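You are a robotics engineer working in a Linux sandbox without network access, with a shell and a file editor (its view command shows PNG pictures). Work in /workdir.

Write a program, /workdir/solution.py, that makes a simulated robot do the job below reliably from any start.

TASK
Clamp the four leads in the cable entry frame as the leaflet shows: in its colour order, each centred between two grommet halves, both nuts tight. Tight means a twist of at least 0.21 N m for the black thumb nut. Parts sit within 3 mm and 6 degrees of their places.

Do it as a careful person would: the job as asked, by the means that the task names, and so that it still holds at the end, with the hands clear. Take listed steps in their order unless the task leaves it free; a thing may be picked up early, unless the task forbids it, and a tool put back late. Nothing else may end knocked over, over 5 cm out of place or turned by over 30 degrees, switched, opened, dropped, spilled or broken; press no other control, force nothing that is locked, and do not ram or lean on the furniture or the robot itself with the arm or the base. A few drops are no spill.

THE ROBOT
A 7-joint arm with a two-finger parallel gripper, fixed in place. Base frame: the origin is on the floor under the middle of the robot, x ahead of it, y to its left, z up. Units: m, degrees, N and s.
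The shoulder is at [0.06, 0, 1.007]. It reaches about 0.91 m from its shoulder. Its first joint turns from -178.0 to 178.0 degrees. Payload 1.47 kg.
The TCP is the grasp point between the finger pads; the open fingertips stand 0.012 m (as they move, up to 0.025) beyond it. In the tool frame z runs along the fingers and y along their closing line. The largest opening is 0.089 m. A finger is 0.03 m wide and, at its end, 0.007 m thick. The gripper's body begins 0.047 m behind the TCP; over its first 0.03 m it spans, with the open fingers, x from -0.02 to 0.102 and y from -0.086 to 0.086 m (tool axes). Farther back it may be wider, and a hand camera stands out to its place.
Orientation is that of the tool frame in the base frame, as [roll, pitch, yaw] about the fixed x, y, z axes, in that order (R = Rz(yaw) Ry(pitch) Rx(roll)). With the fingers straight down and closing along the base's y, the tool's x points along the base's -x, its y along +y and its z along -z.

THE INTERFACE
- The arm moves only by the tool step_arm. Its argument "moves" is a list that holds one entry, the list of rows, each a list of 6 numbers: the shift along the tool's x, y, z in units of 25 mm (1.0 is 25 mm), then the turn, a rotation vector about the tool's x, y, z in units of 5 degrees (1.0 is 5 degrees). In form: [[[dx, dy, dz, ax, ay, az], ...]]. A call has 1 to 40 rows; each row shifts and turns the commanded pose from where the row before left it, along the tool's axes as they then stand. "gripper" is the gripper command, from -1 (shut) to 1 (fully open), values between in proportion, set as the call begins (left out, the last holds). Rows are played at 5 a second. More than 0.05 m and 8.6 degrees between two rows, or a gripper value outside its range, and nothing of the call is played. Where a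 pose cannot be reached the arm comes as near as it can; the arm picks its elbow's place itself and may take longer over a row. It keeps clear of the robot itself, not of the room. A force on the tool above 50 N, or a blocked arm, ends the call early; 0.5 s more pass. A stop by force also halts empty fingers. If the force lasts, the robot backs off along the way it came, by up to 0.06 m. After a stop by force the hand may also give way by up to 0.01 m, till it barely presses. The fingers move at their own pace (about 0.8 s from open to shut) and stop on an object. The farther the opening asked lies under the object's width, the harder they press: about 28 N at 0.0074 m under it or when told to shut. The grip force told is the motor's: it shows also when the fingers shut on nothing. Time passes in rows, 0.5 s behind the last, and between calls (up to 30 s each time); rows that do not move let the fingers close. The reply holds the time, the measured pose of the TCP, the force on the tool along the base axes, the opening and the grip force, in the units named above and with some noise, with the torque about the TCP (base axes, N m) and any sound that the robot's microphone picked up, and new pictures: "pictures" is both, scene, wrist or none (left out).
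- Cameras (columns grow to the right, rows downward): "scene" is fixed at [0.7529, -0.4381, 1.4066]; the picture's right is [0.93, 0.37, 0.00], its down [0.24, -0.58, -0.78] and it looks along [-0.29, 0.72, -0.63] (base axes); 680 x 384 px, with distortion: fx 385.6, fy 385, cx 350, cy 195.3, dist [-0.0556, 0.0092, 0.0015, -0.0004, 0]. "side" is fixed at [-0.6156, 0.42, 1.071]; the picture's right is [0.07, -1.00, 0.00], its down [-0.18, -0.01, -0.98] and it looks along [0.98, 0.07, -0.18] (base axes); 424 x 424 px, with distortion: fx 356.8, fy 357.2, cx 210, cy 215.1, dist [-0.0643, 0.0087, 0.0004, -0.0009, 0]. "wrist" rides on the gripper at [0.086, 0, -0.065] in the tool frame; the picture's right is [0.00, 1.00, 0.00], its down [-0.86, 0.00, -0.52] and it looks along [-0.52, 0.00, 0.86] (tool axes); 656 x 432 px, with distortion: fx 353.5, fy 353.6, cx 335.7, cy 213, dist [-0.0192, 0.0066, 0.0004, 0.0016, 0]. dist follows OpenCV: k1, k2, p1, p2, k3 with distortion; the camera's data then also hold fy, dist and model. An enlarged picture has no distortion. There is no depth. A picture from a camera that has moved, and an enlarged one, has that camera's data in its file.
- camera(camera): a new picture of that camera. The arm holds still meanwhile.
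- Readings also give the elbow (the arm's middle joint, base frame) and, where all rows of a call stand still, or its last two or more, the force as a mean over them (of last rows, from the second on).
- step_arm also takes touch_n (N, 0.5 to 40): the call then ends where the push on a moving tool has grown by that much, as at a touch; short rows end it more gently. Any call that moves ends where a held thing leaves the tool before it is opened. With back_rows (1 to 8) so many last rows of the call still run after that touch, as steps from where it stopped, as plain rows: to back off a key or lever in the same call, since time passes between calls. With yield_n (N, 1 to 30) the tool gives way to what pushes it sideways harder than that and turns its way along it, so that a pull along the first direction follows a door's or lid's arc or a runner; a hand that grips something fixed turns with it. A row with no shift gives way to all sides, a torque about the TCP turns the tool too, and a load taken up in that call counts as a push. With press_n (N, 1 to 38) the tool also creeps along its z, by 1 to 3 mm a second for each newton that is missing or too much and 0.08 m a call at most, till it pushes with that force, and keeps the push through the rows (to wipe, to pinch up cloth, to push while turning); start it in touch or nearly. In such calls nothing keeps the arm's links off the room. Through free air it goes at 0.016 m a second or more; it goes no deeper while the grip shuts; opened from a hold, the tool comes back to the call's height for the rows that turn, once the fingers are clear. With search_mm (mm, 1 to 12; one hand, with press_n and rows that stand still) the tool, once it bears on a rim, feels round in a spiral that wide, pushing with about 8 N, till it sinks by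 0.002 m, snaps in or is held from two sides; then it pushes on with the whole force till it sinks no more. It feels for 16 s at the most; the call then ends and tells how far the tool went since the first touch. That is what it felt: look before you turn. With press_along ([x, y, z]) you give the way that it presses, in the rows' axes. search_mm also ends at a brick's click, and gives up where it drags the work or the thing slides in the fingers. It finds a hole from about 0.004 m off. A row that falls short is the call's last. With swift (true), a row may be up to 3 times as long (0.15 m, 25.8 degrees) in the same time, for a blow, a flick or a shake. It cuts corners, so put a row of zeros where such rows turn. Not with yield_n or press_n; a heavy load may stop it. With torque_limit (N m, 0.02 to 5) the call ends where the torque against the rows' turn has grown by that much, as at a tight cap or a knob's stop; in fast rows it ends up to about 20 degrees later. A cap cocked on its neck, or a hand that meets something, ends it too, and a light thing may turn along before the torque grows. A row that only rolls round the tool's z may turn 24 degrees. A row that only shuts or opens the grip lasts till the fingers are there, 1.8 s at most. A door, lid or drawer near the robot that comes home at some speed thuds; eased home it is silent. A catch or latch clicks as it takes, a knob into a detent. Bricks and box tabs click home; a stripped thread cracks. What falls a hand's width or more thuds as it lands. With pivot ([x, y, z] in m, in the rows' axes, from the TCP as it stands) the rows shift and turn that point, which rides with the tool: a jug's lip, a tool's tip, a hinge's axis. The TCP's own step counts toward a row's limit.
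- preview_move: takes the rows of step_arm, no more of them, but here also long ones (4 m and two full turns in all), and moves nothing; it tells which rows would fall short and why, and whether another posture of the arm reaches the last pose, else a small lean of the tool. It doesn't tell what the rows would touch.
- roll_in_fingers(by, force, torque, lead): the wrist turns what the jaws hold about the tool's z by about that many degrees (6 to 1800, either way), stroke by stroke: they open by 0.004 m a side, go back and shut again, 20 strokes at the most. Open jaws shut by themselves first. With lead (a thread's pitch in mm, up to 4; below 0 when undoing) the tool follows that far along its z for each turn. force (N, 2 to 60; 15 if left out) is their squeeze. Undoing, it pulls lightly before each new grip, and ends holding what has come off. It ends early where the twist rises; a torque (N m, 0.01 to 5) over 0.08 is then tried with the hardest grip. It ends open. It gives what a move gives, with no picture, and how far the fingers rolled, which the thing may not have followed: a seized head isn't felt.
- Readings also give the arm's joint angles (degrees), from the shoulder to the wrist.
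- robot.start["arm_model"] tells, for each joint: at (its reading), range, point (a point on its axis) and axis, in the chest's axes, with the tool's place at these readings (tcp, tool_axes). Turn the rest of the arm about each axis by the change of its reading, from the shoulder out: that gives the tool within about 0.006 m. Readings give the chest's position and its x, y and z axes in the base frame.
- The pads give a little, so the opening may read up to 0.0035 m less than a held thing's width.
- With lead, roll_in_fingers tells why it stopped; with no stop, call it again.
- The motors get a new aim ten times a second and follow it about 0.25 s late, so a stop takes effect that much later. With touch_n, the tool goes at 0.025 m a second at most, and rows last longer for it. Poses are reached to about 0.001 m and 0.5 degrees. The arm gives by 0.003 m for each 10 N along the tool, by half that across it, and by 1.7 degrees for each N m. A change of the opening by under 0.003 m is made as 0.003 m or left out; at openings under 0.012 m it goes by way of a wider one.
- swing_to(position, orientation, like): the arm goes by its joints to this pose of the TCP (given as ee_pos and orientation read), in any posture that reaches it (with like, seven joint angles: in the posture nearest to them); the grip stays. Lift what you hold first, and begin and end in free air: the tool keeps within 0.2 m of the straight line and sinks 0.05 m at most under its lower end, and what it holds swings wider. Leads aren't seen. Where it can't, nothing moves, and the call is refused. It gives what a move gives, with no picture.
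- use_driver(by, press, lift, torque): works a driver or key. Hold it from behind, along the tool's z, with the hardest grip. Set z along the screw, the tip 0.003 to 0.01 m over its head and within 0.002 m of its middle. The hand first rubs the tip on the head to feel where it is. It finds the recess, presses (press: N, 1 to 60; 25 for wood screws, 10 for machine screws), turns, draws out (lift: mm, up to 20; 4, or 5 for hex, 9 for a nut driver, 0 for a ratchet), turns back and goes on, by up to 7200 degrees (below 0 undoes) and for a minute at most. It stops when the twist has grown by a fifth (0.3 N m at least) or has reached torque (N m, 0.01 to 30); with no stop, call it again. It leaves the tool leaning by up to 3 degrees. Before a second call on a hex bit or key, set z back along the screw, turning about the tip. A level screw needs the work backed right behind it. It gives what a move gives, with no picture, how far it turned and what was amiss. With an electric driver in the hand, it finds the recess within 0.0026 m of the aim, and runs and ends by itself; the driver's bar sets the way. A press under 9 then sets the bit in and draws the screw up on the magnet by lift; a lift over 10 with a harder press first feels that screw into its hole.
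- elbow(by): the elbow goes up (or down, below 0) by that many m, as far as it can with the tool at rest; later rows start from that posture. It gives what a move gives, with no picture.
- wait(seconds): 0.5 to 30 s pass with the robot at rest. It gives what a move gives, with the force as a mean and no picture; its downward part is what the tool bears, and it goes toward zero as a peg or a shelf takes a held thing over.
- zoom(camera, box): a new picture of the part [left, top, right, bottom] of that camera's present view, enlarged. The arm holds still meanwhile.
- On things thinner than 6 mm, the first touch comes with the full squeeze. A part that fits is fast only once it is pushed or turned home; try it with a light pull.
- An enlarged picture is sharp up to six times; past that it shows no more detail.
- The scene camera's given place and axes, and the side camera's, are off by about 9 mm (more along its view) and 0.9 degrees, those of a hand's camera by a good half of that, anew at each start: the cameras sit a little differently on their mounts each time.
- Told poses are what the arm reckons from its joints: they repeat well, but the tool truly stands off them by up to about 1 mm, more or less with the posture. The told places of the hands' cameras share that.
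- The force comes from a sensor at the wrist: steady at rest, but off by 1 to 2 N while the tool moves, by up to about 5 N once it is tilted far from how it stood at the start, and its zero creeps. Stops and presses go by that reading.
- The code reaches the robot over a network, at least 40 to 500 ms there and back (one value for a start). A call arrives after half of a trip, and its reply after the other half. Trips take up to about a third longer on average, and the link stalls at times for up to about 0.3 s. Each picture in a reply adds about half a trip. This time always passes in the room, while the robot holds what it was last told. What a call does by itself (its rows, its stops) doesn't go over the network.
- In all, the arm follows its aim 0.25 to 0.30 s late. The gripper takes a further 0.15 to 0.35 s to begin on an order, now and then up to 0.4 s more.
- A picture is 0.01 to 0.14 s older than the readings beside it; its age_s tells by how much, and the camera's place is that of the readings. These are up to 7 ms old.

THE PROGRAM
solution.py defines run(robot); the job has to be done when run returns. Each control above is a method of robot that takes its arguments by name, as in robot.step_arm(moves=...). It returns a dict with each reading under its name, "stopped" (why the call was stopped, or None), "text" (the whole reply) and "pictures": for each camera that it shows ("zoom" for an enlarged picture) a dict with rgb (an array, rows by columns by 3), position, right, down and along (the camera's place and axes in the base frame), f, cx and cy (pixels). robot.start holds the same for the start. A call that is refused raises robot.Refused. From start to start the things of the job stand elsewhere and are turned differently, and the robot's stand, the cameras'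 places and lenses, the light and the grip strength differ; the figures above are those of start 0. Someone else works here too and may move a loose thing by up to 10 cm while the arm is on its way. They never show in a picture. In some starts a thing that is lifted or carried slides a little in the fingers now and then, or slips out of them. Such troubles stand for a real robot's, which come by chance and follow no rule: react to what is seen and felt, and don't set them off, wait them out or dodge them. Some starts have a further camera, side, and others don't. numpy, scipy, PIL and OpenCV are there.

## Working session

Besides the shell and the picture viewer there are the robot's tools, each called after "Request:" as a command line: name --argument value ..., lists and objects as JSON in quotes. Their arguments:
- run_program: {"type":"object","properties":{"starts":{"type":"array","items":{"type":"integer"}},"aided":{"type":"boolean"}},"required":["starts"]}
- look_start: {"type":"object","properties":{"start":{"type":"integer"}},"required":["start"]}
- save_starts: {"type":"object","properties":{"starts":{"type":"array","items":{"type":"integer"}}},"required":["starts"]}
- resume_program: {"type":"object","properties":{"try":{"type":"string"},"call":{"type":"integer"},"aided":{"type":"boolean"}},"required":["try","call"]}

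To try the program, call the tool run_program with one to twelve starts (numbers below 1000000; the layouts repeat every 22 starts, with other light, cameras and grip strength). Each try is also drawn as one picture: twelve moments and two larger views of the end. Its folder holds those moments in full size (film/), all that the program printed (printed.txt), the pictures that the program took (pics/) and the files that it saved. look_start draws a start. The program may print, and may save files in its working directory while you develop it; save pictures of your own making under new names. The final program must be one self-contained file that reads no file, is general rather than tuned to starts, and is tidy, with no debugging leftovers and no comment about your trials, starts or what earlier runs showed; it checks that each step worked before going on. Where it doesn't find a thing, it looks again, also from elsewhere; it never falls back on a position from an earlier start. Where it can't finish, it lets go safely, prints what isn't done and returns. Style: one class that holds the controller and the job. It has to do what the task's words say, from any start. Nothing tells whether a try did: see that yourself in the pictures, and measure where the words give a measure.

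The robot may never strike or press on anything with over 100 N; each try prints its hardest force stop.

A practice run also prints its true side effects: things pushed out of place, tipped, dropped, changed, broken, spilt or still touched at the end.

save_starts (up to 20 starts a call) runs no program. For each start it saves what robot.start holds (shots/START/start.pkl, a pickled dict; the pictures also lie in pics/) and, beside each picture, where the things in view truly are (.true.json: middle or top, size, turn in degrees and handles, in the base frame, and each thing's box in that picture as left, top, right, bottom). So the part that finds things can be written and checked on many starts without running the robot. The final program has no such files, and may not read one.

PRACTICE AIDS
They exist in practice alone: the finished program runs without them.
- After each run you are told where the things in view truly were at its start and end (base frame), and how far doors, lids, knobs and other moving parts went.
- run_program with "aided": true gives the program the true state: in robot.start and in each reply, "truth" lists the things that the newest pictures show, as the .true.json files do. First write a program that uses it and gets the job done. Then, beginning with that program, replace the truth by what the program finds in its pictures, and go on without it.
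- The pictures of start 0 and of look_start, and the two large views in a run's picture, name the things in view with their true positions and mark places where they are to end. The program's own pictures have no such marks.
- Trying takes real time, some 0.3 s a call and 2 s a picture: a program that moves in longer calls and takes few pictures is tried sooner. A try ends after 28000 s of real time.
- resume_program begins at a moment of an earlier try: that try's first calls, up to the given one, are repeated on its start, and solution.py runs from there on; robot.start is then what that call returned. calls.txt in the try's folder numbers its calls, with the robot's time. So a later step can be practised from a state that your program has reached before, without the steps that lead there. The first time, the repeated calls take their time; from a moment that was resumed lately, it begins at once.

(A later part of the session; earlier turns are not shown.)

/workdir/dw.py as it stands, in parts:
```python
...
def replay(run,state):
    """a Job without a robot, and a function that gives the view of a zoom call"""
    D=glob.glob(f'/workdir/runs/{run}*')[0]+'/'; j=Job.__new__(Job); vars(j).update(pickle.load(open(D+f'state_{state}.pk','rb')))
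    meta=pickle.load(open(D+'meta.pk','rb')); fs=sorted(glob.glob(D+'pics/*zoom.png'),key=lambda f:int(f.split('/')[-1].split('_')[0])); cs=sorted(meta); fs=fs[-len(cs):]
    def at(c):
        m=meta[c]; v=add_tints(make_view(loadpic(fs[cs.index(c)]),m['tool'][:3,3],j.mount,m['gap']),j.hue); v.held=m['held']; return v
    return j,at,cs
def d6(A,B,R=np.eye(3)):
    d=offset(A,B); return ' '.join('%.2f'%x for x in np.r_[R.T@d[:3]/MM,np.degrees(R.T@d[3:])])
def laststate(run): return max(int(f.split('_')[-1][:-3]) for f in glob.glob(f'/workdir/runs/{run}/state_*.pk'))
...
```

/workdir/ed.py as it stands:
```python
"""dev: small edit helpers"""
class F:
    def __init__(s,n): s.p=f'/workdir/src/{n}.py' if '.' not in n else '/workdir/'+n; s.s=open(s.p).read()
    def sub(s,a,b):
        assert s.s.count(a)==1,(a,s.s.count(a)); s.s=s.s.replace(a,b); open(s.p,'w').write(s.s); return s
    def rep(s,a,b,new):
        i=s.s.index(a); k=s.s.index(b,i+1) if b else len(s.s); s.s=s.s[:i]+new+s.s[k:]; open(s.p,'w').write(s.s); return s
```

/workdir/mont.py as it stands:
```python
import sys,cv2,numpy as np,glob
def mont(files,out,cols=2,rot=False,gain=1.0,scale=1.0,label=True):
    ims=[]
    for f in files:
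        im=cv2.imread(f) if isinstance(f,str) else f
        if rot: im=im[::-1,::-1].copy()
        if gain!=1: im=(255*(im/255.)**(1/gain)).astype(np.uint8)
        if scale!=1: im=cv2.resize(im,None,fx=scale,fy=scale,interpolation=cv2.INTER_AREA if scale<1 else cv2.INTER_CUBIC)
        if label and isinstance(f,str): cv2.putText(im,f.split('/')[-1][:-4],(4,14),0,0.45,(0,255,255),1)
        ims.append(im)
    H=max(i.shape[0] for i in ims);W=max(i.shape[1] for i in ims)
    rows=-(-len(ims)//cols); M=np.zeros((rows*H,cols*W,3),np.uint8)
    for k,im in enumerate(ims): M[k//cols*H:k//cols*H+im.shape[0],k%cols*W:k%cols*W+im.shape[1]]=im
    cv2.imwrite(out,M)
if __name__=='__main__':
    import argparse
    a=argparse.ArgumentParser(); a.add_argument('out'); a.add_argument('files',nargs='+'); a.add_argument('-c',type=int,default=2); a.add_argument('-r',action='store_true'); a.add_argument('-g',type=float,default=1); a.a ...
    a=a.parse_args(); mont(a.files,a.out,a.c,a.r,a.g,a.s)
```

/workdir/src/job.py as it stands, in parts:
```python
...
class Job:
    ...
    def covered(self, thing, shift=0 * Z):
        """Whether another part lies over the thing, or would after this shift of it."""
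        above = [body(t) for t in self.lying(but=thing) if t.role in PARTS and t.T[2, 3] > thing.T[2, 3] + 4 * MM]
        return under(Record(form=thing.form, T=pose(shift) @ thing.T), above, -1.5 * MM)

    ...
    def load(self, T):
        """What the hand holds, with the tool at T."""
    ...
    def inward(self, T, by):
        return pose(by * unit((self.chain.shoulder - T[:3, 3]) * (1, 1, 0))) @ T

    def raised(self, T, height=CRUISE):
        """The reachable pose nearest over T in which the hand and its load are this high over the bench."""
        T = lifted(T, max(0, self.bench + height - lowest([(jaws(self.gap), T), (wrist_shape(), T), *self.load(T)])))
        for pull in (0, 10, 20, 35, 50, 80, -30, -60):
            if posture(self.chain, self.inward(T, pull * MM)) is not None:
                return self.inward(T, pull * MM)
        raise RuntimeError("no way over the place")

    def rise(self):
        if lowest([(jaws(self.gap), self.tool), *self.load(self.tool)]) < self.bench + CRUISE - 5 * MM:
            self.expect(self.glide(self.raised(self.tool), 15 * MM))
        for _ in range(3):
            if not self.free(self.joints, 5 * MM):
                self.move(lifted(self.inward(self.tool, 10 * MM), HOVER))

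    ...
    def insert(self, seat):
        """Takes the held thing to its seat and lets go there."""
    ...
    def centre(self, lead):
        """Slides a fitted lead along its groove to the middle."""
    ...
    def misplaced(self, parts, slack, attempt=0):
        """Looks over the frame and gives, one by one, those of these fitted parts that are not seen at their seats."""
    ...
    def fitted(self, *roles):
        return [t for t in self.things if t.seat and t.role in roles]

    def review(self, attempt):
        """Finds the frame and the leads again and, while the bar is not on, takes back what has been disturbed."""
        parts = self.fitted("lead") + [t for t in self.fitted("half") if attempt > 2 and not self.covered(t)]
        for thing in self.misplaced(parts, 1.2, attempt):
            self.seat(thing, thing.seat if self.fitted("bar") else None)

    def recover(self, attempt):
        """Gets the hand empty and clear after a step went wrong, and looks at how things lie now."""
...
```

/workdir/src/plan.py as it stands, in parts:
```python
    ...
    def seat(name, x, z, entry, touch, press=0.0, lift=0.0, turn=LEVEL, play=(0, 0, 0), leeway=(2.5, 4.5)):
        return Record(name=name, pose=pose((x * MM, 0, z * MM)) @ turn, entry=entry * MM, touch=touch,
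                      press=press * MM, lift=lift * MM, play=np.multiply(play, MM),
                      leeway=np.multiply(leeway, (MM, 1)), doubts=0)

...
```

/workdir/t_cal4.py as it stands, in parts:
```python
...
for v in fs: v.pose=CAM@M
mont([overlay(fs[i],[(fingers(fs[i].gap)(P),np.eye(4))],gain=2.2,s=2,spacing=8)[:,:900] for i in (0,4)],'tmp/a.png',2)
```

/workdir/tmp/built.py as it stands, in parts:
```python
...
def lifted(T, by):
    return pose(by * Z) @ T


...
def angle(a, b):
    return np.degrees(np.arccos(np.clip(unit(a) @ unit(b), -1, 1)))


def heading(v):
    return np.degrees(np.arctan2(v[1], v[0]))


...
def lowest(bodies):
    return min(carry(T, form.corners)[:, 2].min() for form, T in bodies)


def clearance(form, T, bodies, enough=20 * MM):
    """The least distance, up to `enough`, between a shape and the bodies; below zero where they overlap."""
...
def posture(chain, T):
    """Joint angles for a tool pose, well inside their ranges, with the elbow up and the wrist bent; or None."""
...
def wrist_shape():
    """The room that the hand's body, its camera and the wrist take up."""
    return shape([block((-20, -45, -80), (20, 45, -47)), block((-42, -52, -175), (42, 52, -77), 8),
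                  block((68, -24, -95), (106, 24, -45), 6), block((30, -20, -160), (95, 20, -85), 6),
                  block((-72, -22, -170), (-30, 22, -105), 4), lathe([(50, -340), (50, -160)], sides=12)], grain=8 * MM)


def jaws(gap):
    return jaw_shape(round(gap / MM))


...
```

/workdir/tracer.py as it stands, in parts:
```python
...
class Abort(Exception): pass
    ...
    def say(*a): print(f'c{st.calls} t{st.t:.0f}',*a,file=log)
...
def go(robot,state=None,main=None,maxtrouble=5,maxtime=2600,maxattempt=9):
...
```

```bash
cd /workdir; cat lg; echo; ./lg 047_start171 170 | grep -v SEAT | tail -40; echo ==164; sed -n '/SEAT 12/,$p' runs/047_start164/log.txt | cut -c1-170 | head -90
```

```text
#!/bin/bash
for d in /workdir/runs/$1*; do echo "== $(basename $d)"; grep -E '!|SEAT' $d/log.txt | grep -v -E 'TROUBLE.*slipped|SOUND|left the tool|!recover|!lay_ready|!look_around' | sed -E 's/ t[0-9]+ !?/ /' | cut -c1-${2:-120}; [ -f $d/exc.txt ] && tail -8 $d/exc.txt; done

== 047_start171
c61 bench 0.7401 facing -9 missing [] weak []
c233 cleared away
c308 plan green lead 0.1s lean 16/16 extra 12 cost 47 pinch 0 at [  0.  -67.7  -2.5]
c317 TROUBLE travel no way over the place
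c319 TROUBLE recover no way over the place
c321 TROUBLE recover no way over the place
c322 TROUBLE recover no way over the place
c323 TROUBLE recover no way over the place
c324 TROUBLE recover no way over the place
c325 TROUBLE recover no way over the place
c326 TROUBLE recover no way over the place
c327 TROUBLE recover no way over the place
c328 TROUBLE recover no way over the place
c329 TROUBLE recover no way over the place
c330 TROUBLE recover no way over the place
==164
c628 t995 SEAT 12 bar 0.40 -0.28 1.47 -5.98 -0.99 -0.19
c635 t1003 refit 2 tray r67 a18 z-0.6 t0 g1.51 d -0.34 -0.30 -0.08 -0.06 0.09 -0.05
c635 t1003 refit 2 washer r63 a19 z16.1 t0 g1.55 d -0.64 -0.16 0.65 0.00 0.00 0.00
c635 t1003 refit 2 washer r61 a23 z11.8 t29 g1.33 d -0.65 -0.23 0.34 -1.38 -5.09 -1.52
c635 t1003 plan washer 0.1s lean 3/32 extra 12 cost 39 pinch 0 at [-7.6  0.  -0.8]
c644 t1021 picked d -0.27 -0.21 -0.20 0.67 0.77 0.05 gap 19.2
c648 t1027 !load washer -1.95 0.02 1.65 -0.24 -6.06 -0.00 s0.72 w0.71 gap 19.2
c648 t1027 frame d -0.10 -0.36 -0.23 -0.07 -0.03 0.07 z -0.21 s0.70 w0.65
c651 t1031 load washer -0.66 0.01 0.61 -0.14 -2.49 0.01 s0.70 w0.67 gap 19.2
c651 t1031 frame d 0.12 0.06 -0.02 -0.11 -0.01 0.04 z -0.22 s0.70 w0.64
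c656 t1039 release at [-100.7   -0.5   76.7] F [-0.3 -0.1  0.1] M [ 26. -53.  10.]
c660 t1044 frame d -0.07 -0.35 0.19 0.05 0.12 -0.04 z -0.03 s0.67 w0.65
c660 t1044 refit 1 washer r59 a54 z68.8 t0 g1.69 d -0.29 -0.30 -0.29 -0.15 -0.17 0.00
c660 t1044 SEAT 13 washer 0.34 0.30 -0.70 0.18 -0.13 0.00
c667 t1054 refit 2 tray r67 a18 z-0.6 t0 g1.51 d 0.44 -0.47 0.06 -0.01 0.07 -0.06
c667 t1054 refit 2 washer r63 a19 z16.0 t0 g1.53 d 0.07 -0.10 -0.15 0.00 0.00 0.00
c667 t1054 plan washer 0.0s lean 0/0 extra 12 cost 5 pinch 0 at [ 0.   0.  -7.8]
c676 t1072 picked d -0.68 -0.18 -0.05 -0.15 -0.00 0.00 gap 20.9
c680 t1079 load washer -0.58 0.05 0.17 -0.03 -0.51 0.01 s0.70 w0.65 gap 20.9
c680 t1079 frame d -0.14 0.66 0.09 0.18 -0.07 0.02 z 0.05 s0.72 w0.59
c683 t1083 load washer 0.02 -0.03 -1.59 -0.02 0.28 -0.00 s0.70 w0.65 gap 20.4
c683 t1083 frame d 0.15 -0.10 0.29 0.01 0.11 -0.00 z 0.34 s0.74 w0.62
c688 t1091 release at [100.7  -0.4  77.1] F [0.1 0.3 0.4] M [-40.  13.  -0.]
c692 t1096 frame d 0.02 0.46 -0.33 -0.01 -0.04 -0.01 z 0.01 s0.72 w0.57
c692 t1096 refit 1 washer r39 a55 z69.0 t0 g1.56 d 0.16 0.11 -0.31 -0.13 0.12 0.00
c692 t1096 SEAT 14 washer -0.16 -0.39 -0.05 0.00 -0.13 0.00
c699 t1104 refit failed 2 tray r67 a18 z-0.6 t0 g0.00 d 0.00 0.00 0.00 0.00 0.00 0.00
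c699 t1104 refit 2 nut r66 a15 z14.9 t1 g1.63 d -0.33 -0.47 1.49 -1.40 -1.70 0.02
c699 t1104 plan nut 0.1s lean 1/0 extra 12 cost 12 pinch 0 at [ 0.  0. -6.]
c708 t1120 picked d -0.66 -0.11 -0.65 0.10 -1.35 -0.00 gap 29.3
c712 t1126 load nut -0.05 -0.03 -0.13 0.06 0.48 -0.27 s0.58 w0.52 gap 29.3
c712 t1126 frame d -0.05 -0.53 -0.52 -0.03 -0.06 -0.00 z -0.51 s0.59 w0.42
c715 t1130 load nut -0.06 0.02 0.04 0.01 0.10 0.02 s0.57 w0.50 gap 29.3
c715 t1130 frame d -0.42 0.20 -0.09 -0.02 0.18 0.05 z -0.60 s0.58 w0.43
c720 t1139 STOP step_arm stopped in row 5: touch
c720 t1139 !SOUND ['heard: thud']
c720 t1139    at [-100.8   -0.5   86.5] F [ 2.2 -0.9  1. ] M [ -2.  63. -10.]
c720 t1139 release at [-100.8   -0.5   86.5] F [ 2.2 -0.9  1. ] M [ -2.  63. -10.]
c721 t1141 !SOUND ['heard: thud']
c724 t1143 frame d 0.71 -0.12 0.02 0.09 -0.17 0.13 z -0.58 s0.61 w0.46
c724 t1143 refit 1 nut r59 a54 z86.4 t1 g1.68 d -0.68 -0.09 -0.19 0.22 0.51 0.00
c724 t1143 SEAT 15 nut 0.02 0.00 7.49 -0.63 0.03 0.00
c730 t1151 refit failed 2 tray r67 a18 z-0.6 t0 g0.00 d 0.00 0.00 0.00 0.00 0.00 0.00
c730 t1151 refit 2 nut r82 a10 z8.8 t1 g1.56 d -0.60 -0.19 0.76 -1.38 3.08 0.01
c730 t1151 !plan nut 2.9s lean 23/24 extra 12 cost 79 pinch 0 at [-8.2  0.  -0.7]
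c739 t1169 picked d -0.35 -0.17 -1.22 0.08 -0.88 0.00 gap 30.0
c743 t1175 load nut -0.57 -0.03 -0.94 0.08 0.28 0.25 s0.56 w0.52 gap 29.5
c743 t1175 frame d -0.53 -0.08 0.63 0.17 -0.12 0.02 z 0.04 s0.72 w0.50
c746 t1179 load nut -0.01 0.00 0.03 0.30 0.12 0.17 s0.55 w0.49 gap 29.5
c746 t1179 frame d -0.07 0.29 0.11 -0.02 0.02 -0.08 z 0.16 s0.74 w0.50
c751 t1188 STOP step_arm stopped in row 6: touch
c751 t1188    at [101.3   0.3  86.4] F [-0.3 -0.1  1.2] M [-31. -47.  20.]
c751 t1188 release at [101.3   0.3  86.4] F [-0.3 -0.1  1.2] M [-31. -47.  20.]
c755 t1192 frame d -0.17 -0.02 -0.20 0.02 -0.00 0.13 z -0.04 s0.73 w0.61
c755 t1192 refit 1 nut r39 a55 z86.4 t1 g1.66 d 0.15 -0.45 -0.60 0.79 -0.52 0.00
c755 t1192 SEAT 16 nut 0.43 0.25 7.00 -0.11 0.94 0.00
c755 t1192 review 0
c761 t1200 find_frame d -0.24 -0.18 -0.09 -0.21 0.02 0.01
c761 t1200 refit 2 orange lead r57 a54 z37.3 t0 g1.53 d -0.65 0.14 0.42 0.08 0.09 -0.11
c761 t1200 reseat 4 orange lead 0.30 -0.14 0.42 -0.12 -0.00 -0.11
c761 t1200 refit 2 white lead r42 a54 z36.5 t0 g1.48 d 3.81 -3.21 -0.35 -0.04 -0.05 -0.30
c761 t1200 reseat 7 white lead 0.13 5.19 -0.34 0.06 -0.00 -0.30
c761 t1200 refit 2 green lead r47 a54 z37.0 t0 g1.55 d -1.30 0.23 0.12 0.02 0.02 0.00
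c761 t1200 reseat 6 green lead 0.63 0.17 0.12 -0.03 0.00 0.00
c761 t1200 refit 2 yellow lead r52 a54 z37.3 t0 g1.55 d -1.52 0.55 0.38 0.09 0.12 -0.87
c761 t1200 reseat 5 yellow lead 0.52 -1.46 0.38 -0.15 -0.00 -0.87
c761 t1200 !centre
c773 t1223 release at [72.1  0.3 36.9] F [-0.2  0.3 -0.2] M [  2. -14.  15.]
c777 t1227 frame d 0.61 -0.33 0.12 -0.30 -0.24 -0.06 z -0.02 s0.67 w0.63
c777 t1227 refit 1 white lead r42 a55 z37.0 t0 g1.53 d -0.42 0.10 0.26 -0.20 -0.25 0.30
c777 t1227 SEAT 7 white lead -0.18 0.36 0.01 0.02 0.00 0.07
c777 t1227 tighten
c783 t1236 frame d 0.26 0.23 -0.36 0.35 0.32 0.03 z -0.38 s0.61 w0.43
c789 t1310 roll 1080.0 7 [0.4111, 0.4789, 0.8457] 173.7 [-0.08, 0.15, 0.01]
c790 t1372 roll 900.0 6 [0.4118, 0.48, 0.843] 175.8 [-0.07, 0.07, 0.01]
c791 t1406 STOP roll_in_fingers the twist at the wrist rose to the torque asked for
c791 t1406 roll 183.0 4 [0.411, 0.4792, 0.8426] 27.6 [-0.06, 0.11, 0.01]
c798 t1413 frame d -0.66 -0.06 0.04 -0.22 -0.03 -0.01 z -0.34 s0.66 w0.64
c798 t1413 refit 2 nut r59 a54 z79.2 t0 g1.66 d 0.32 0.43 0.03 0.19 -0.04 0.00
c798 t1413 SEAT 15 nut 0.15 -0.28 0.03 0.13 0.20 -0.00
c798 t1413 tighten
c803 t1422 frame d -0.07 0.13 1.05 0.16 0.26 0.01 z 0.71 s0.74 w0.59
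c809 t1497 roll 1050.0 7 [0.285, 0.3213, 0.8449] 147.7 [-0.03, 0.09, 0.01]
c810 t1560 roll 910.0 6 [0.2847, 0.3215, 0.8411] 159.4 [-0.03, 0.08, 0.01]
c811 t1624 roll 890.0 6 [0.2846, 0.3217, 0.8375] 149.7 [-0.03, 0.12, 0.01]
c812 t1648 STOP roll_in_fingers the twist at the wrist rose to the torque asked for
c812 t1648 roll 37.0 2 [0.2844, 0.3215, 0.8373] -47.8 [0.01, 0.13, 0.01]
c820 t1657 frame d -0.15 -0.75 -0.95 -0.08 -0.38 -0.27 z -0.24 s0.65 w0.64
c820 t1657 refit 2 nut r39 a55 z76.7 t0 g1.66 d -0.63 1.04 -2.84 -0.39 0.40 0.00
c820 t1657 SEAT 16 nut 0.27 -0.03 -2.57 0.02 -0.17 0.00
```

```bash
cd /workdir && echo ==154; grep -n "lead\|centre\|review\|tighten\|SEAT 1[0-9]\|^.*!" runs/047_start154/log.txt | grep -v "load lead" | cut -c1-170 | tail -70
```

```text
==154
1:c61 t84 !bench 0.7404 facing 45 missing [] weak []
48:c195 t331 refit 2 orange lead r64 a71 z24.6 t0 g1.57 d 0.06 -0.36 0.93 0.20 -0.20 -0.03
49:c195 t331 plan orange lead 0.1s lean 0/0 extra 12 cost 3 pinch 0 at [  0.  60. -11.]
57:c220 t374 refit 1 orange lead r57 a44 z35.6 t0 g1.70 d -0.96 0.22 -1.28 0.09 0.35 -0.27
58:c220 t374 SEAT 4 orange lead -0.26 0.32 -0.01 -0.01 0.00 -0.27
60:c227 t383 refit 2 yellow lead r62 a67 z22.0 t0 g1.53 d -0.12 -0.20 0.37 -0.13 0.13 0.00
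61:c227 t383 plan yellow lead 0.0s lean 0/0 extra 12 cost 3 pinch 0 at [  0.  60. -11.]
71:c252 t427 refit 1 yellow lead r61 a47 z36.9 t0 g1.68 d -0.43 -0.28 -0.05 -0.00 -0.00 0.10
72:c252 t427 SEAT 5 yellow lead -0.39 0.59 -0.00 -0.00 -0.00 0.08
74:c259 t437 refit 2 green lead r77 a83 z12.2 t2 g1.62 d -0.10 -0.54 0.98 0.08 0.05 -0.02
75:c259 t437 plan green lead 0.1s None
76:c259 t437 !lay_ready
77:c259 t437 !plan green lead 0.4s lean 14/16 extra 12 cost 52 pinch 0 at [ 0.  -7.7 -7.5]
80:c281 t481 refit 2 green lead r50 a63 z9.4 t0 g1.59 d 0.38 0.58 -1.07 0.02 -0.04 -0.09
81:c281 t481 plan green lead 0.0s lean 0/0 extra 12 cost 13 pinch 0 at [ 0. 60. -6.]
89:c303 t519 refit 1 green lead r65 a49 z34.6 t1 g1.68 d -1.60 0.25 -2.24 0.18 0.74 -0.06
90:c303 t519 SEAT 6 green lead -0.23 0.72 -0.01 -0.00 0.00 -0.04
92:c310 t529 refit 2 white lead r66 a75 z22.2 t0 g1.57 d 0.00 -0.40 0.99 0.09 -0.09 -0.19
93:c310 t529 plan white lead 0.0s lean 0/0 extra 12 cost 3 pinch 0 at [  0.  60. -11.]
101:c335 t572 refit 1 white lead r70 a51 z38.7 t1 g1.63 d -0.32 -0.49 1.92 -0.17 -0.71 -0.51
102:c335 t572 SEAT 7 white lead -0.26 1.16 0.00 0.00 -0.00 -0.49
150:c458 t778 SEAT 10 blue half -0.32 0.40 -0.43 0.04 -0.01 -0.03
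167:c504 t855 SEAT 11 black half 0.56 -0.05 -0.25 0.11 -0.29 -0.29
168:c504 t855 review 0
170:c511 t865 refit 2 green lead r66 a49 z36.3 t0 g1.58 d -0.51 0.01 -0.61 0.03 0.11 -0.04
171:c511 t865 reseat 6 green lead -0.11 1.22 -0.61 0.12 0.00 -0.04
172:c511 t865 refit 2 orange lead r57 a44 z36.0 t0 g1.53 d -0.36 -0.20 -0.71 0.01 0.06 -0.26
173:c511 t865 reseat 4 orange lead -0.28 0.62 -0.71 0.06 0.00 -0.26
174:c511 t865 refit 2 yellow lead r61 a47 z36.1 t0 g1.58 d -0.10 -0.22 -0.67 0.02 0.07 0.05
175:c511 t865 reseat 5 yellow lead -0.24 0.64 -0.67 0.07 0.00 0.05
176:c511 t865 refit 2 white lead r70 a51 z36.3 t0 g1.48 d -0.11 -0.08 -0.72 0.03 0.12 -0.49
177:c511 t865 reseat 7 white lead -0.11 1.25 -0.72 0.12 -0.00 -0.49
181:c517 t877 !lay_ready
182:c517 t877 !draw_out
183:c517 t877 !drag
188:c532 t917 !refit 2 bar r74 a28 z17.5 t6 g1.19 d 15.75 -9.61 -1.63 5.70 -13.85 -0.34
190:c532 t917 !lay_ready
191:c532 t917 !draw_out
192:c532 t917 !drag
201:c562 t997 !load bar 0.02 -0.08 2.17 0.36 1.15 0.03 s0.71 w0.65 gap 29.9
208:c575 t1019 SEAT 12 bar -0.86 -0.47 -0.54 1.69 -1.26 -0.17
232:c630 t1108 SEAT 13 washer 0.01 0.17 -0.57 3.78 6.56 0.00
244:c662 t1174 SEAT 14 washer 0.07 -0.27 0.26 -0.03 0.07 0.00
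260:c697 t1232 SEAT 15 nut 0.19 0.44 7.66 0.42 -0.72 -0.00
263:c703 t1240 !plan nut 0.9s lean 17/16 extra 12 cost 59 pinch 0 at [ 5.4 -5.4 -0.5]
274:c726 t1279 SEAT 16 nut 0.33 -0.09 7.87 -0.05 -0.63 -0.00
275:c726 t1279 review 0
277:c732 t1288 refit 2 green lead r65 a49 z37.0 t0 g1.57 d -0.31 -0.35 -0.18 0.02 0.07 -0.02
278:c732 t1288 reseat 6 green lead -0.41 1.44 -0.18 0.07 -0.00 -0.02
279:c732 t1288 refit 2 orange lead r57 a44 z36.3 t0 g1.51 d 0.02 -0.48 -0.84 0.04 0.16 -0.31
280:c732 t1288 reseat 4 orange lead -0.46 0.49 -0.84 0.16 0.00 -0.31
281:c732 t1288 refit 2 yellow lead r61 a47 z36.7 t0 g1.59 d -0.24 -0.39 -0.46 -0.00 -0.01 0.05
282:c732 t1288 reseat 5 yellow lead -0.43 0.78 -0.46 -0.01 -0.00 0.05
283:c732 t1288 refit 2 white lead r70 a51 z37.0 t0 g1.48 d -0.21 -0.54 -0.25 -0.01 -0.03 -0.54
284:c732 t1288 reseat 7 white lead -0.58 1.33 -0.25 -0.03 -0.00 -0.54
285:c732 t1288 tighten
293:c752 t1476 SEAT 15 nut 0.22 0.53 0.49 -0.29 0.10 0.00
294:c752 t1476 tighten
302:c772 t1668 SEAT 16 nut 0.14 0.16 0.19 -0.96 -0.79 0.00
303:c772 t1668 tighten
309:c790 t1707 SEAT 15 nut 0.24 0.53 0.62 -0.65 -0.22 0.00
311:c798 t1721 refit 2 green lead r65 a49 z36.6 t0 g1.56 d -2.83 0.34 -0.60 -0.09 -0.38 0.01
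312:c798 t1721 reseat 6 green lead -0.33 4.27 -0.62 -0.39 0.00 0.01
313:c798 t1721 refit 2 orange lead r57 a44 z36.3 t0 g1.52 d -0.21 -0.20 -0.55 -0.06 -0.24 -0.25
314:c798 t1721 reseat 4 orange lead -0.25 0.65 -0.55 -0.25 0.00 -0.25
315:c798 t1721 refit 2 yellow lead r61 a47 z36.8 t0 g1.58 d -0.18 -0.22 -0.24 -0.09 -0.38 0.08
316:c798 t1721 reseat 5 yellow lead -0.26 0.90 -0.24 -0.39 0.00 0.08
317:c798 t1721 refit 2 white lead r70 a51 z37.0 t0 g1.45 d -0.30 -0.33 -0.33 -0.10 -0.42 -0.53
318:c798 t1721 reseat 7 white lead -0.39 1.55 -0.33 -0.43 0.00 -0.53
```

```bash
cd /workdir && sed -n '/c308/,/c321/p' runs/047_start171/log.txt | cut -c1-200; cat > tmp/a.py <<'EOF'
from dw import *
j,at,cs=replay('047_start171',317)
T=j.tool; o=T[:3,3]-j.chain.shoulder
print(j.joints,'r %.3f a %.0f z %.3f lean %.0f'%(np.hypot(*o[:2]),heading(o),T[2,3],angle(T[:3,2],-Z)),'cam',round(heading(T[:3,0])-heading(o)),'tilt dir',round(heading(T[:3,2])-heading(o)))
for h in (-30,0,20,40,60,80,100): print(h,[None if (q:=posture(j.chain,j.inward(lifted(T,h*MM),p*MM))) is None else q.round().astype(int).tolist() for p in (0,-30,-60,50)])
print(j.the('frame').T[:3,3], j.held.thing.T[:3,3])
import re
ims=[cv2.imread(f) for f in sorted(glob.glob('runs/047_start164/ov/*')) if 680<=int(f.split('/')[-1][:4])<=762]
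print([f.split('/')[-1] for f in sorted(glob.glob('runs/047_start164/ov/*')) if 680<=int(f.split('/')[-1][:4])<=762])
j,at,cs=replay('047_start164',laststate('047_start164'))
sel=[c for c in cs if c in (683,692,712,715,724,743,746,755,758,761)]; print([c for c in cs if 680<c<765])
ims=[cv2.resize((255*(at(c).rgb[...,::-1]/255.)**(1/1.5)).astype(np.uint8),None,fx=.66,fy=.66,interpolation=cv2.INTER_AREA) for c in sel]
ims=(ims+[ims[0]*0]*12)[:9]
cv2.imwrite('tmp/a.png',np.vstack([np.hstack(ims[i:i+3]) for i in (0,3,6)]))
EOF
./py tmp/a.py
```

```text
c308 t479 refit 2 white lead r47 a30 z22.0 t0 g1.57 d -0.63 -0.93 0.29 0.00 0.21 0.03
c308 t479 refit 2 rack r46 a27 z-2.3 t0 g1.51 d -0.68 -0.74 0.53 -0.10 -0.13 0.08
c308 t479 refit 2 green lead r53 a42 z9.2 t0 g1.62 d -0.39 -0.80 0.39 0.06 -0.05 -0.02
c308 t479 !plan green lead 0.1s lean 16/16 extra 12 cost 47 pinch 0 at [  0.  -67.7  -2.5]
c317 t498 picked d 0.57 0.86 0.00 0.01 -0.01 -0.20 gap 20.7
c317 t498 !TROUBLE travel no way over the place
c317 t498 !recover 1
c319 t501 !TROUBLE recover no way over the place
c319 t501 !recover 2
c321 t504 !TROUBLE recover no way over the place
[ 51.6  27.4  -9.2 115.4  14.7  22.4 162.4] r 0.588 a 42 z 0.801 lean 16 cam -174 tilt dir 7
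-30 [None, None, None, [40, 24, 2, 127, 5, 13, 169]]
0 [None, None, None, [41, 20, 1, 127, 5, 17, 169]]
20 [None, None, None, [41, 17, 1, 127, 4, 20, 170]]
40 [None, None, None, [41, 15, 1, 127, 4, 23, 170]]
60 [None, None, None, None]
80 [None, None, None, None]
100 [None, None, None, None]
[ 0.5005 -0.1114  0.7398] [0.454  0.3514 0.7493]
['0680_frame.jpg', '0683_frame.jpg', '0692_refit_washer.jpg', '0699_refit_nut.jpg', '0699_refit_tray.jpg', '0708_pick.jpg', '0712_frame.jpg', '0715_frame.jpg', '0724_refit_nut.jpg', '0730_refit_nut.jpg', '0730_refit_tray.jpg', '0739_pick.jpg', '0743_frame.jpg', '0746_frame.jpg', '0755_refit_nut.jpg', '0761_refit_lead.jpg']
[683, 692, 696, 699, 704, 712, 715, 724, 727, 730, 735, 743, 746, 755, 758, 761]
```

View /workdir/tmp/a.png

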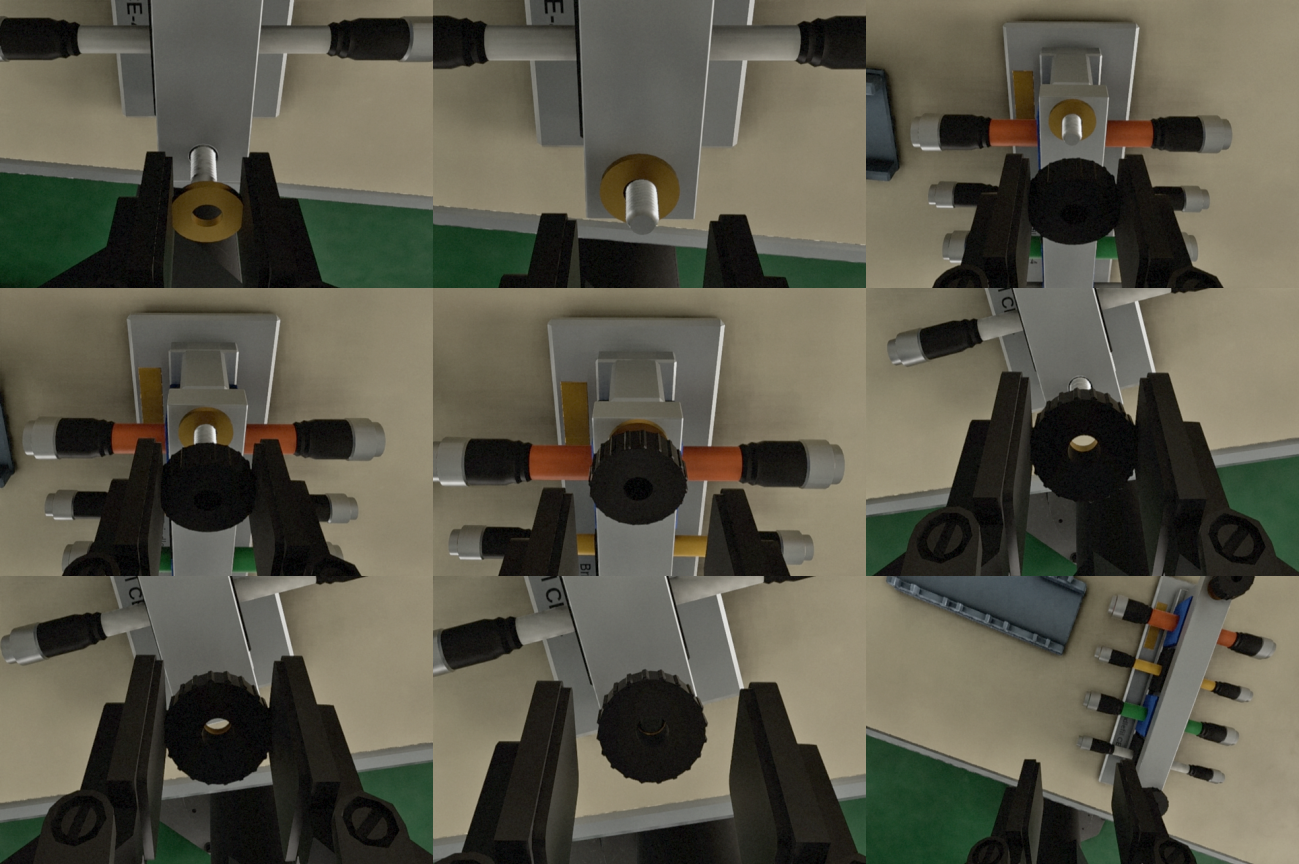

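```bash
cd /workdir && for d in runs/04[3457]_*; do awk -v d=${d#runs/} '/SEAT/{last=$4" "$5} /SOUND/{s=s" "$1"("last")"} /slipped|left the tool/{s=s" [slip "$1"]"} END{if(s)print d,s}' $d/log.txt; done | cut -c1-230; echo; grep -h "SEAT 12" runs/04[457]_*/log.txt | cut -d' ' -f6- | tr '\n' ';'; echo; sed -n '/SEAT 11/,/SEAT 12/p' runs/047_start164/log.txt | cut -c1-150
```

```text
043_start104  [slip c303] [slip c303]
043_start105  [slip c610]
043_start109  [slip c235] [slip c235] [slip c517] c517(10 blue) [slip c517]
043_start91  [slip c841] [slip c841] [slip c923] [slip c976] c976(15 nut) [slip c976]
043_start95  [slip c1002] [slip c1003] [slip c1087] c1087(15 nut) [slip c1087]
044_start114  [slip c604] [slip c626] [slip c681] [slip c687] [slip c704] [slip c717] [slip c717] [slip c750]
044_start116  [slip c622] [slip c699] [slip c699]
044_start118  [slip c779]
044_start119  [slip c645]
044_start123  [slip c686] [slip c691]
044_start129  [slip c303] [slip c304]
044_start130  [slip c726] c726(14 washer) [slip c726]
045_start136  c816(13 washer)
045_start137  [slip c559] [slip c559] [slip c755] [slip c892]
045_start139  [slip c790]
045_start144  [slip c265] [slip c266] [slip c606]
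045_start146  [slip c620]
045_start148  [slip c723] [slip c793] [slip c793]
045_start149  [slip c592]
047_start157  [slip c756] c758(15 nut)
047_start163  [slip c706] [slip c707]
047_start164  c720(14 washer) c721(14 washer)

-0.30 -0.46 -0.06 -9.26 -1.09 0.22;0.85 -0.16 0.24 0.21 -0.18 0.14;0.31 -0.20 0.04 7.74 -0.62 0.04;0.39 0.30 -0.36 3.03 -0.39 0.41;-0.64 0.67 0.38 -0.02 0.55 0.12;-0.45 -0.07 0.96 2.67 0.25 -0.10;-0.34 0.58 0.09 -0.77 -0.42 0.10;0.17 -0.31 0.01 -0.55 -0.54 -0.12;0.55 -0.16 0.12 -0.52 -0.35 0.09;0.78 0.81 -0.49 -0.11 0.33 0.18;0.19 -0.55 0.31 0.15 -0.24 -0.18;0.93 -0.32 0.05 -0.09 0.56 0.28;0.62 -0.19 -0.27 0.53 0.21 -0.11;0.98 -0.68 0.81 0.12 -0.28 -0.01;0.35 0.38 -0.21 7.27 0.89 0.26;0.30 -0.34 0.52 0.29 0.82 -0.28;-0.30 0.11 1.31 0.95 -0.25 -0.10;-0.31 -0.08 -0.32 -2.99 1.27 0.04;-0.41 0.09 0.94 -4.18 0.25 0.26;-0.88 0.60 0.07 -0.84 0.14 0.37;-1.75 -0.05 -0.12 -0.04 -0.35 -0.14;-0.90 -0.39 0.75 -2.76 0.45 0.11;0.21 0.08 0.53 -0.28 -0.53 -0.08;-0.86 -0.47 -0.54 1.69 -1.26 -0.17;0.06 0.59 0.49 -0.83 0.10 0.14;0.13 -0.81 1.00 -7.71 0.65 -0.19;0.24 -0.24 1.94 4.50 -0.08 0.04;-0.15 -0.47 2.21 -1.68 -0.10 0.13;0.40 -0.28 1.47 -5.98 -0.99 -0.19;0.02 -0.24 0.02 -0.21 -0.71 0.23;-0.29 0.19 0.40 2.11 0.14 0.25;-0.17 -0.09 0.25 -1.87 0.06 -0.05;0.99 -0.08 -0.11 -0.29 0.08 0.14;-0.40 -0.07 0.28 2.63 0.01 -0.08;
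c533 t841 SEAT 11 black half -0.76 0.02 -0.14 0.02 0.02 0.15
c533 t841 review 0
c540 t850 find_frame d -0.23 -0.07 -0.42 -0.02 -0.18 0.04
c540 t850 refit 2 orange lead r57 a54 z36.5 t0 g1.55 d -1.88 1.85 -0.59 0.13 0.16 0.07
c540 t850 reseat 4 orange lead -0.26 -2.43 -0.59 -0.21 0.00 0.07
c540 t850 refit 2 white lead r42 a55 z35.8 t0 g1.50 d 1.09 -0.82 -1.03 -0.03 -0.03 0.22
c540 t850 reseat 7 white lead -0.05 1.62 -1.03 0.04 -0.00 0.22
c540 t850 refit 2 green lead r47 a54 z35.9 t0 g1.55 d 0.55 -0.57 -0.99 -0.00 -0.00 0.20
c540 t850 reseat 6 green lead 0.10 1.39 -0.99 0.00 -0.00 0.20
c540 t850 refit 2 yellow lead r52 a54 z36.6 t0 g1.56 d -2.53 2.09 -0.42 0.08 0.10 -0.73
c540 t850 reseat 5 yellow lead -0.04 -2.21 -0.42 -0.13 0.00 -0.73
c540 t850 !centre
c552 t875 release at [-71.4   0.1  36.9] F [-0.5  0.8  0.1] M [  3.  12. -17.]
c556 t879 frame d 0.46 -0.16 0.47 -0.06 -0.13 -0.05 z 0.42 s0.66 w0.65
c556 t879 refit 1 orange lead r57 a54 z35.3 t1 g1.69 d 0.99 -0.40 -1.67 -0.71 -0.88 0.16
c556 t879 SEAT 4 orange lead -0.07 0.20 -0.01 0.00 -0.00 0.11
c556 t879 !centre
c566 t896 release at [72.1 -0.4 37.2] F [-0.5 -0.4 -0.2] M [ 39. -47.   8.]
c570 t900 frame d 0.19 0.10 -0.32 -0.05 0.00 -0.01 z 0.10 s0.65 w0.62
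c570 t900 refit 1 white lead r42 a55 z36.6 t0 g1.59 d 0.31 -0.74 -1.13 -0.32 -0.40 0.41
c570 t900 SEAT 7 white lead 0.24 0.10 0.00 0.01 0.00 0.38
c570 t900 !centre
c583 t922 release at [-23.3  -0.3  36.8] F [-0.6 -0.1  0. ] M [-5. -0.  5.]
c587 t926 frame d -0.13 -0.11 0.28 0.03 0.10 0.11 z 0.38 s0.64 w0.63
c587 t926 refit 1 yellow lead r52 a54 z35.6 t1 g1.67 d 1.03 -0.05 -1.26 -0.59 -0.72 0.04
c587 t926 SEAT 5 yellow lead 0.22 -0.09 -0.00 0.00 0.00 -0.63
c587 t926 !recover 4
c592 t934 review 4
c598 t941 find_frame d -0.59 0.00 -0.15 0.02 0.07 -0.05
c598 t941 refit 2 orange lead r57 a54 z36.6 t0 g1.56 d 0.29 -0.05 -0.80 -0.11 -0.14 0.04
c598 t941 reseat 4 orange lead -0.14 0.46 -0.80 0.18 -0.00 0.04
c598 t941 refit 2 white lead r42 a55 z36.1 t0 g1.49 d -0.16 -0.37 -0.97 -0.04 -0.05 0.29
c598 t941 reseat 7 white lead 0.39 0.21 -0.97 0.06 -0.00 0.29
c598 t941 refit 2 green lead r47 a54 z36.2 t0 g1.58 d -0.10 -0.04 -1.01 -0.03 -0.03 0.15
c598 t941 reseat 6 green lead 0.09 1.33 -1.01 0.04 -0.00 0.15
c598 t941 refit 2 yellow lead r52 a54 z36.7 t0 g1.58 d 0.03 -0.20 -0.54 -0.11 -0.13 -0.68
c598 t941 reseat 5 yellow lead 0.14 0.07 -0.54 0.18 -0.00 -0.68
c598 t941 refit 2 blue half r47 a54 z49.0 t178 g1.58 d 0.66 0.20 1.82 -1.78 -1.45 0.08
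c598 t941 reseat 10 blue half -0.57 0.39 1.82 2.24 -0.48 0.09
c598 t941 refit 2 blue half r57 a54 z49.5 t179 g1.56 d 0.09 -0.41 2.08 -0.85 -0.90 -0.20
c598 t941 reseat 8 blue half 0.26 0.32 2.09 1.24 -0.10 -0.19
c598 t941 refit 2 black half r42 a55 z46.6 t178 g1.51 d 0.21 0.48 -0.46 -1.74 1.54 0.35
c598 t941 reseat 11 black half -0.50 -0.14 -0.47 -0.11 -2.32 0.34
c598 t941 refit 2 black half r52 a54 z47.7 t180 g1.49 d -0.04 -0.16 0.43 -0.50 0.06 -0.48
c598 t941 reseat 9 black half 0.15 0.07 0.43 0.27 -0.43 -0.48
c604 t955 refit 2 tray r67 a18 z-0.5 t0 g1.53 d -0.69 0.33 0.08 -0.08 -0.00 -0.01
c604 t955 refit 2 bar r69 a21 z19.9 t0 g1.63 d -0.28 0.11 -0.17 -2.57 2.49 0.05
c604 t955 plan bar 0.1s lean 0/0 extra 12 cost 9 pinch 0 at [-28.    0.   -5.2]
c613 t973 picked d -0.40 -0.41 -0.00 -0.01 -0.01 0.07 gap 30.0
c617 t978 load bar 0.00 -0.08 -0.72 -0.06 0.42 0.08 s0.70 w0.63 gap 30.0
c617 t978 frame d 0.52 0.04 -0.20 0.09 -0.07 0.04 z 0.02 s0.62 w0.61
c620 t981 load bar -0.05 -0.05 0.14 0.27 0.19 -0.00 s0.68 w0.60 gap 30.0
c620 t981 frame d 0.06 0.12 0.02 0.05 -0.01 -0.04 z 0.04 s0.65 w0.63
c624 t991 release at [ 0.   0.3 63.3] F [-0.2 -0.1  0.4] M [10. 15.  4.]
c628 t995 frame d -0.06 -0.11 -0.01 -0.11 -0.00 -0.07 z 0.03 s0.71 w0.53
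c628 t995 refit 1 bar r49 a54 z63.5 t6 g1.69 d -0.43 -0.09 1.45 3.05 5.36 -0.25
c628 t995 SEAT 12 bar 0.40 -0.28 1.47 -5.98 -0.99 -0.19
```

```bash
cd /workdir && cat > tmp/e5.py <<'EOF'
import sys; sys.path.insert(0,'/workdir')
from ed import F
j=F('job')
j.rep('''    def raised(self, T, height=CRUISE):''','''    def rise(self):''','''    def raised(self, T):
        """The pose over T in which the hand and its load are at cruising height, shifted into reach if it can be."""
        T = lifted(T, max(0, self.bench + CRUISE - lowest([(jaws(self.gap), T), (wrist_shape(), T), *self.load(T)])))
        shifted = (self.inward(T, pull * MM) for pull in (0, 10, 20, 35, 50, 80, -30, -60))
        return next((U for U in shifted if posture(self.chain, U) is not None), T)

''')
j.sub('''        if (joints is None or clearance(wrist_shape(), T, bodies) < 8 * MM
''','''        if (joints is None or abs(joints[6]) > 160 or clearance(wrist_shape(), T, bodies) < 8 * MM
''')
j.rep('''    def review(self, attempt):''','''    def recover(''','''    def review(self, attempt):
        """Finds the frame, the leads and the bare washers again, and takes back what has been disturbed.

        After several attempts the halves are looked at too. What lies under the bar is taken to stay there."""
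        bare = [t for t in self.fitted("washer", "half") if not self.covered(t) and (t.role == "washer" or attempt > 2)]
        for thing in self.misplaced(self.fitted("lead") + bare, 1.2, attempt):
            self.seat(thing, thing.seat if self.fitted("bar") and thing.role != "washer" else None)

''')
j.sub('''seats_left[0].name == "bar") and''','''seats_left[0].name in ("bar", "nut")) and''')
EOF
python3 tmp/e5.py; ls runs/047_start154/state_* | sort -t_ -k4 -n | tail -3; tail -3 runs/047_start154/calls.txt; cat > solution.py <<'EOF'
import sys; sys.path.insert(0,'/workdir')
import tracer
from dw import *
def main(j,st):
    lead=j.the('green lead'); F=j.the('frame').T.copy()
    settle=Job.settle
    def s(j,T):
        settle(j,T); st.say('!settled',st.last['contact_force'],st.last['torque'],d6(T,j.tool))
    Job.settle=s
    j.centre(lead); j.review(0); print([(t.name,round(t.on_frame[1,3]/MM,1)) for t in j.fitted('lead')],d6(F,j.the('frame').T))
def run(robot):
    tracer.go(robot,state='/workdir/runs/047_start154/state_798.pk',main=main,maxtrouble=12,maxtime=3300,maxattempt=10)
EOF
```

```text
runs/047_start154/state_790.pk
runs/047_start154/state_798.pk
runs/047_start154/state_92.pk
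796 1719.0 s swing_to
797 1720.8 s step_arm
798 1721.1 s zoom
```

Request:
resume_program --try "047_start154" --call 798

```text
start 154: the program ran to its end; ended at 1758 s after 23 calls; force stops 0; side effects: none; picture: runs/048_start154/film.png
truly, at the start (base frame, m): 
truly, at the end (base frame, m): cable entry frame middle [0.486, 0.47, 0.782], turned 77.0 degrees; orange sample lead middle [0.468, 0.4, 0.777], turned -104.0 degrees; blue grommet half middle [0.491, 0.493, 0.769], turned -104.0 degrees; blue grommet half middle [0.491, 0.493, 0.787], turned 76.0 degrees; yellow sample lead middle [0.479, 0.447, 0.777], turned -103.0 degrees; black grommet half middle [0.48, 0.447, 0.769], turned -103.0 degrees; black grommet half middle [0.503, 0.54, 0.787], turned 76.0 degrees; green sample lead middle [0.491, 0.493, 0.777], turned -104.0 degrees; blue grommet half middle [0.469, 0.4, 0.769], turned -104.0 degrees; blue grommet half middle [0.469, 0.4, 0.787], turned 77.0 degrees; white sample lead middle [0.501, 0.54, 0.777], turned -104.0 degrees; black grommet half middle [0.502, 0.54, 0.769], turned -104.0 degrees; black grommet half middle [0.48, 0.447, 0.787], turned 76.0 degrees; clamp bar middle [0.486, 0.469, 0.802], turned 77.0 degrees; brass washer middle [0.509, 0.568, 0.81], turned 92.0 degrees; black thumb nut middle [0.462, 0.372, 0.818], turned 6.0 degrees
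[('green lead', np.float64(0.0)), ('orange lead', np.float64(0.7)), ('yellow lead', np.float64(0.9)), ('white lead', np.float64(1.5))] -0.13 0.11 -0.88 -0.11 -0.03 0.02
fitted 17 tight 3 calls 821 t 1757.2 real 51 cpu 7 troubles 0
```

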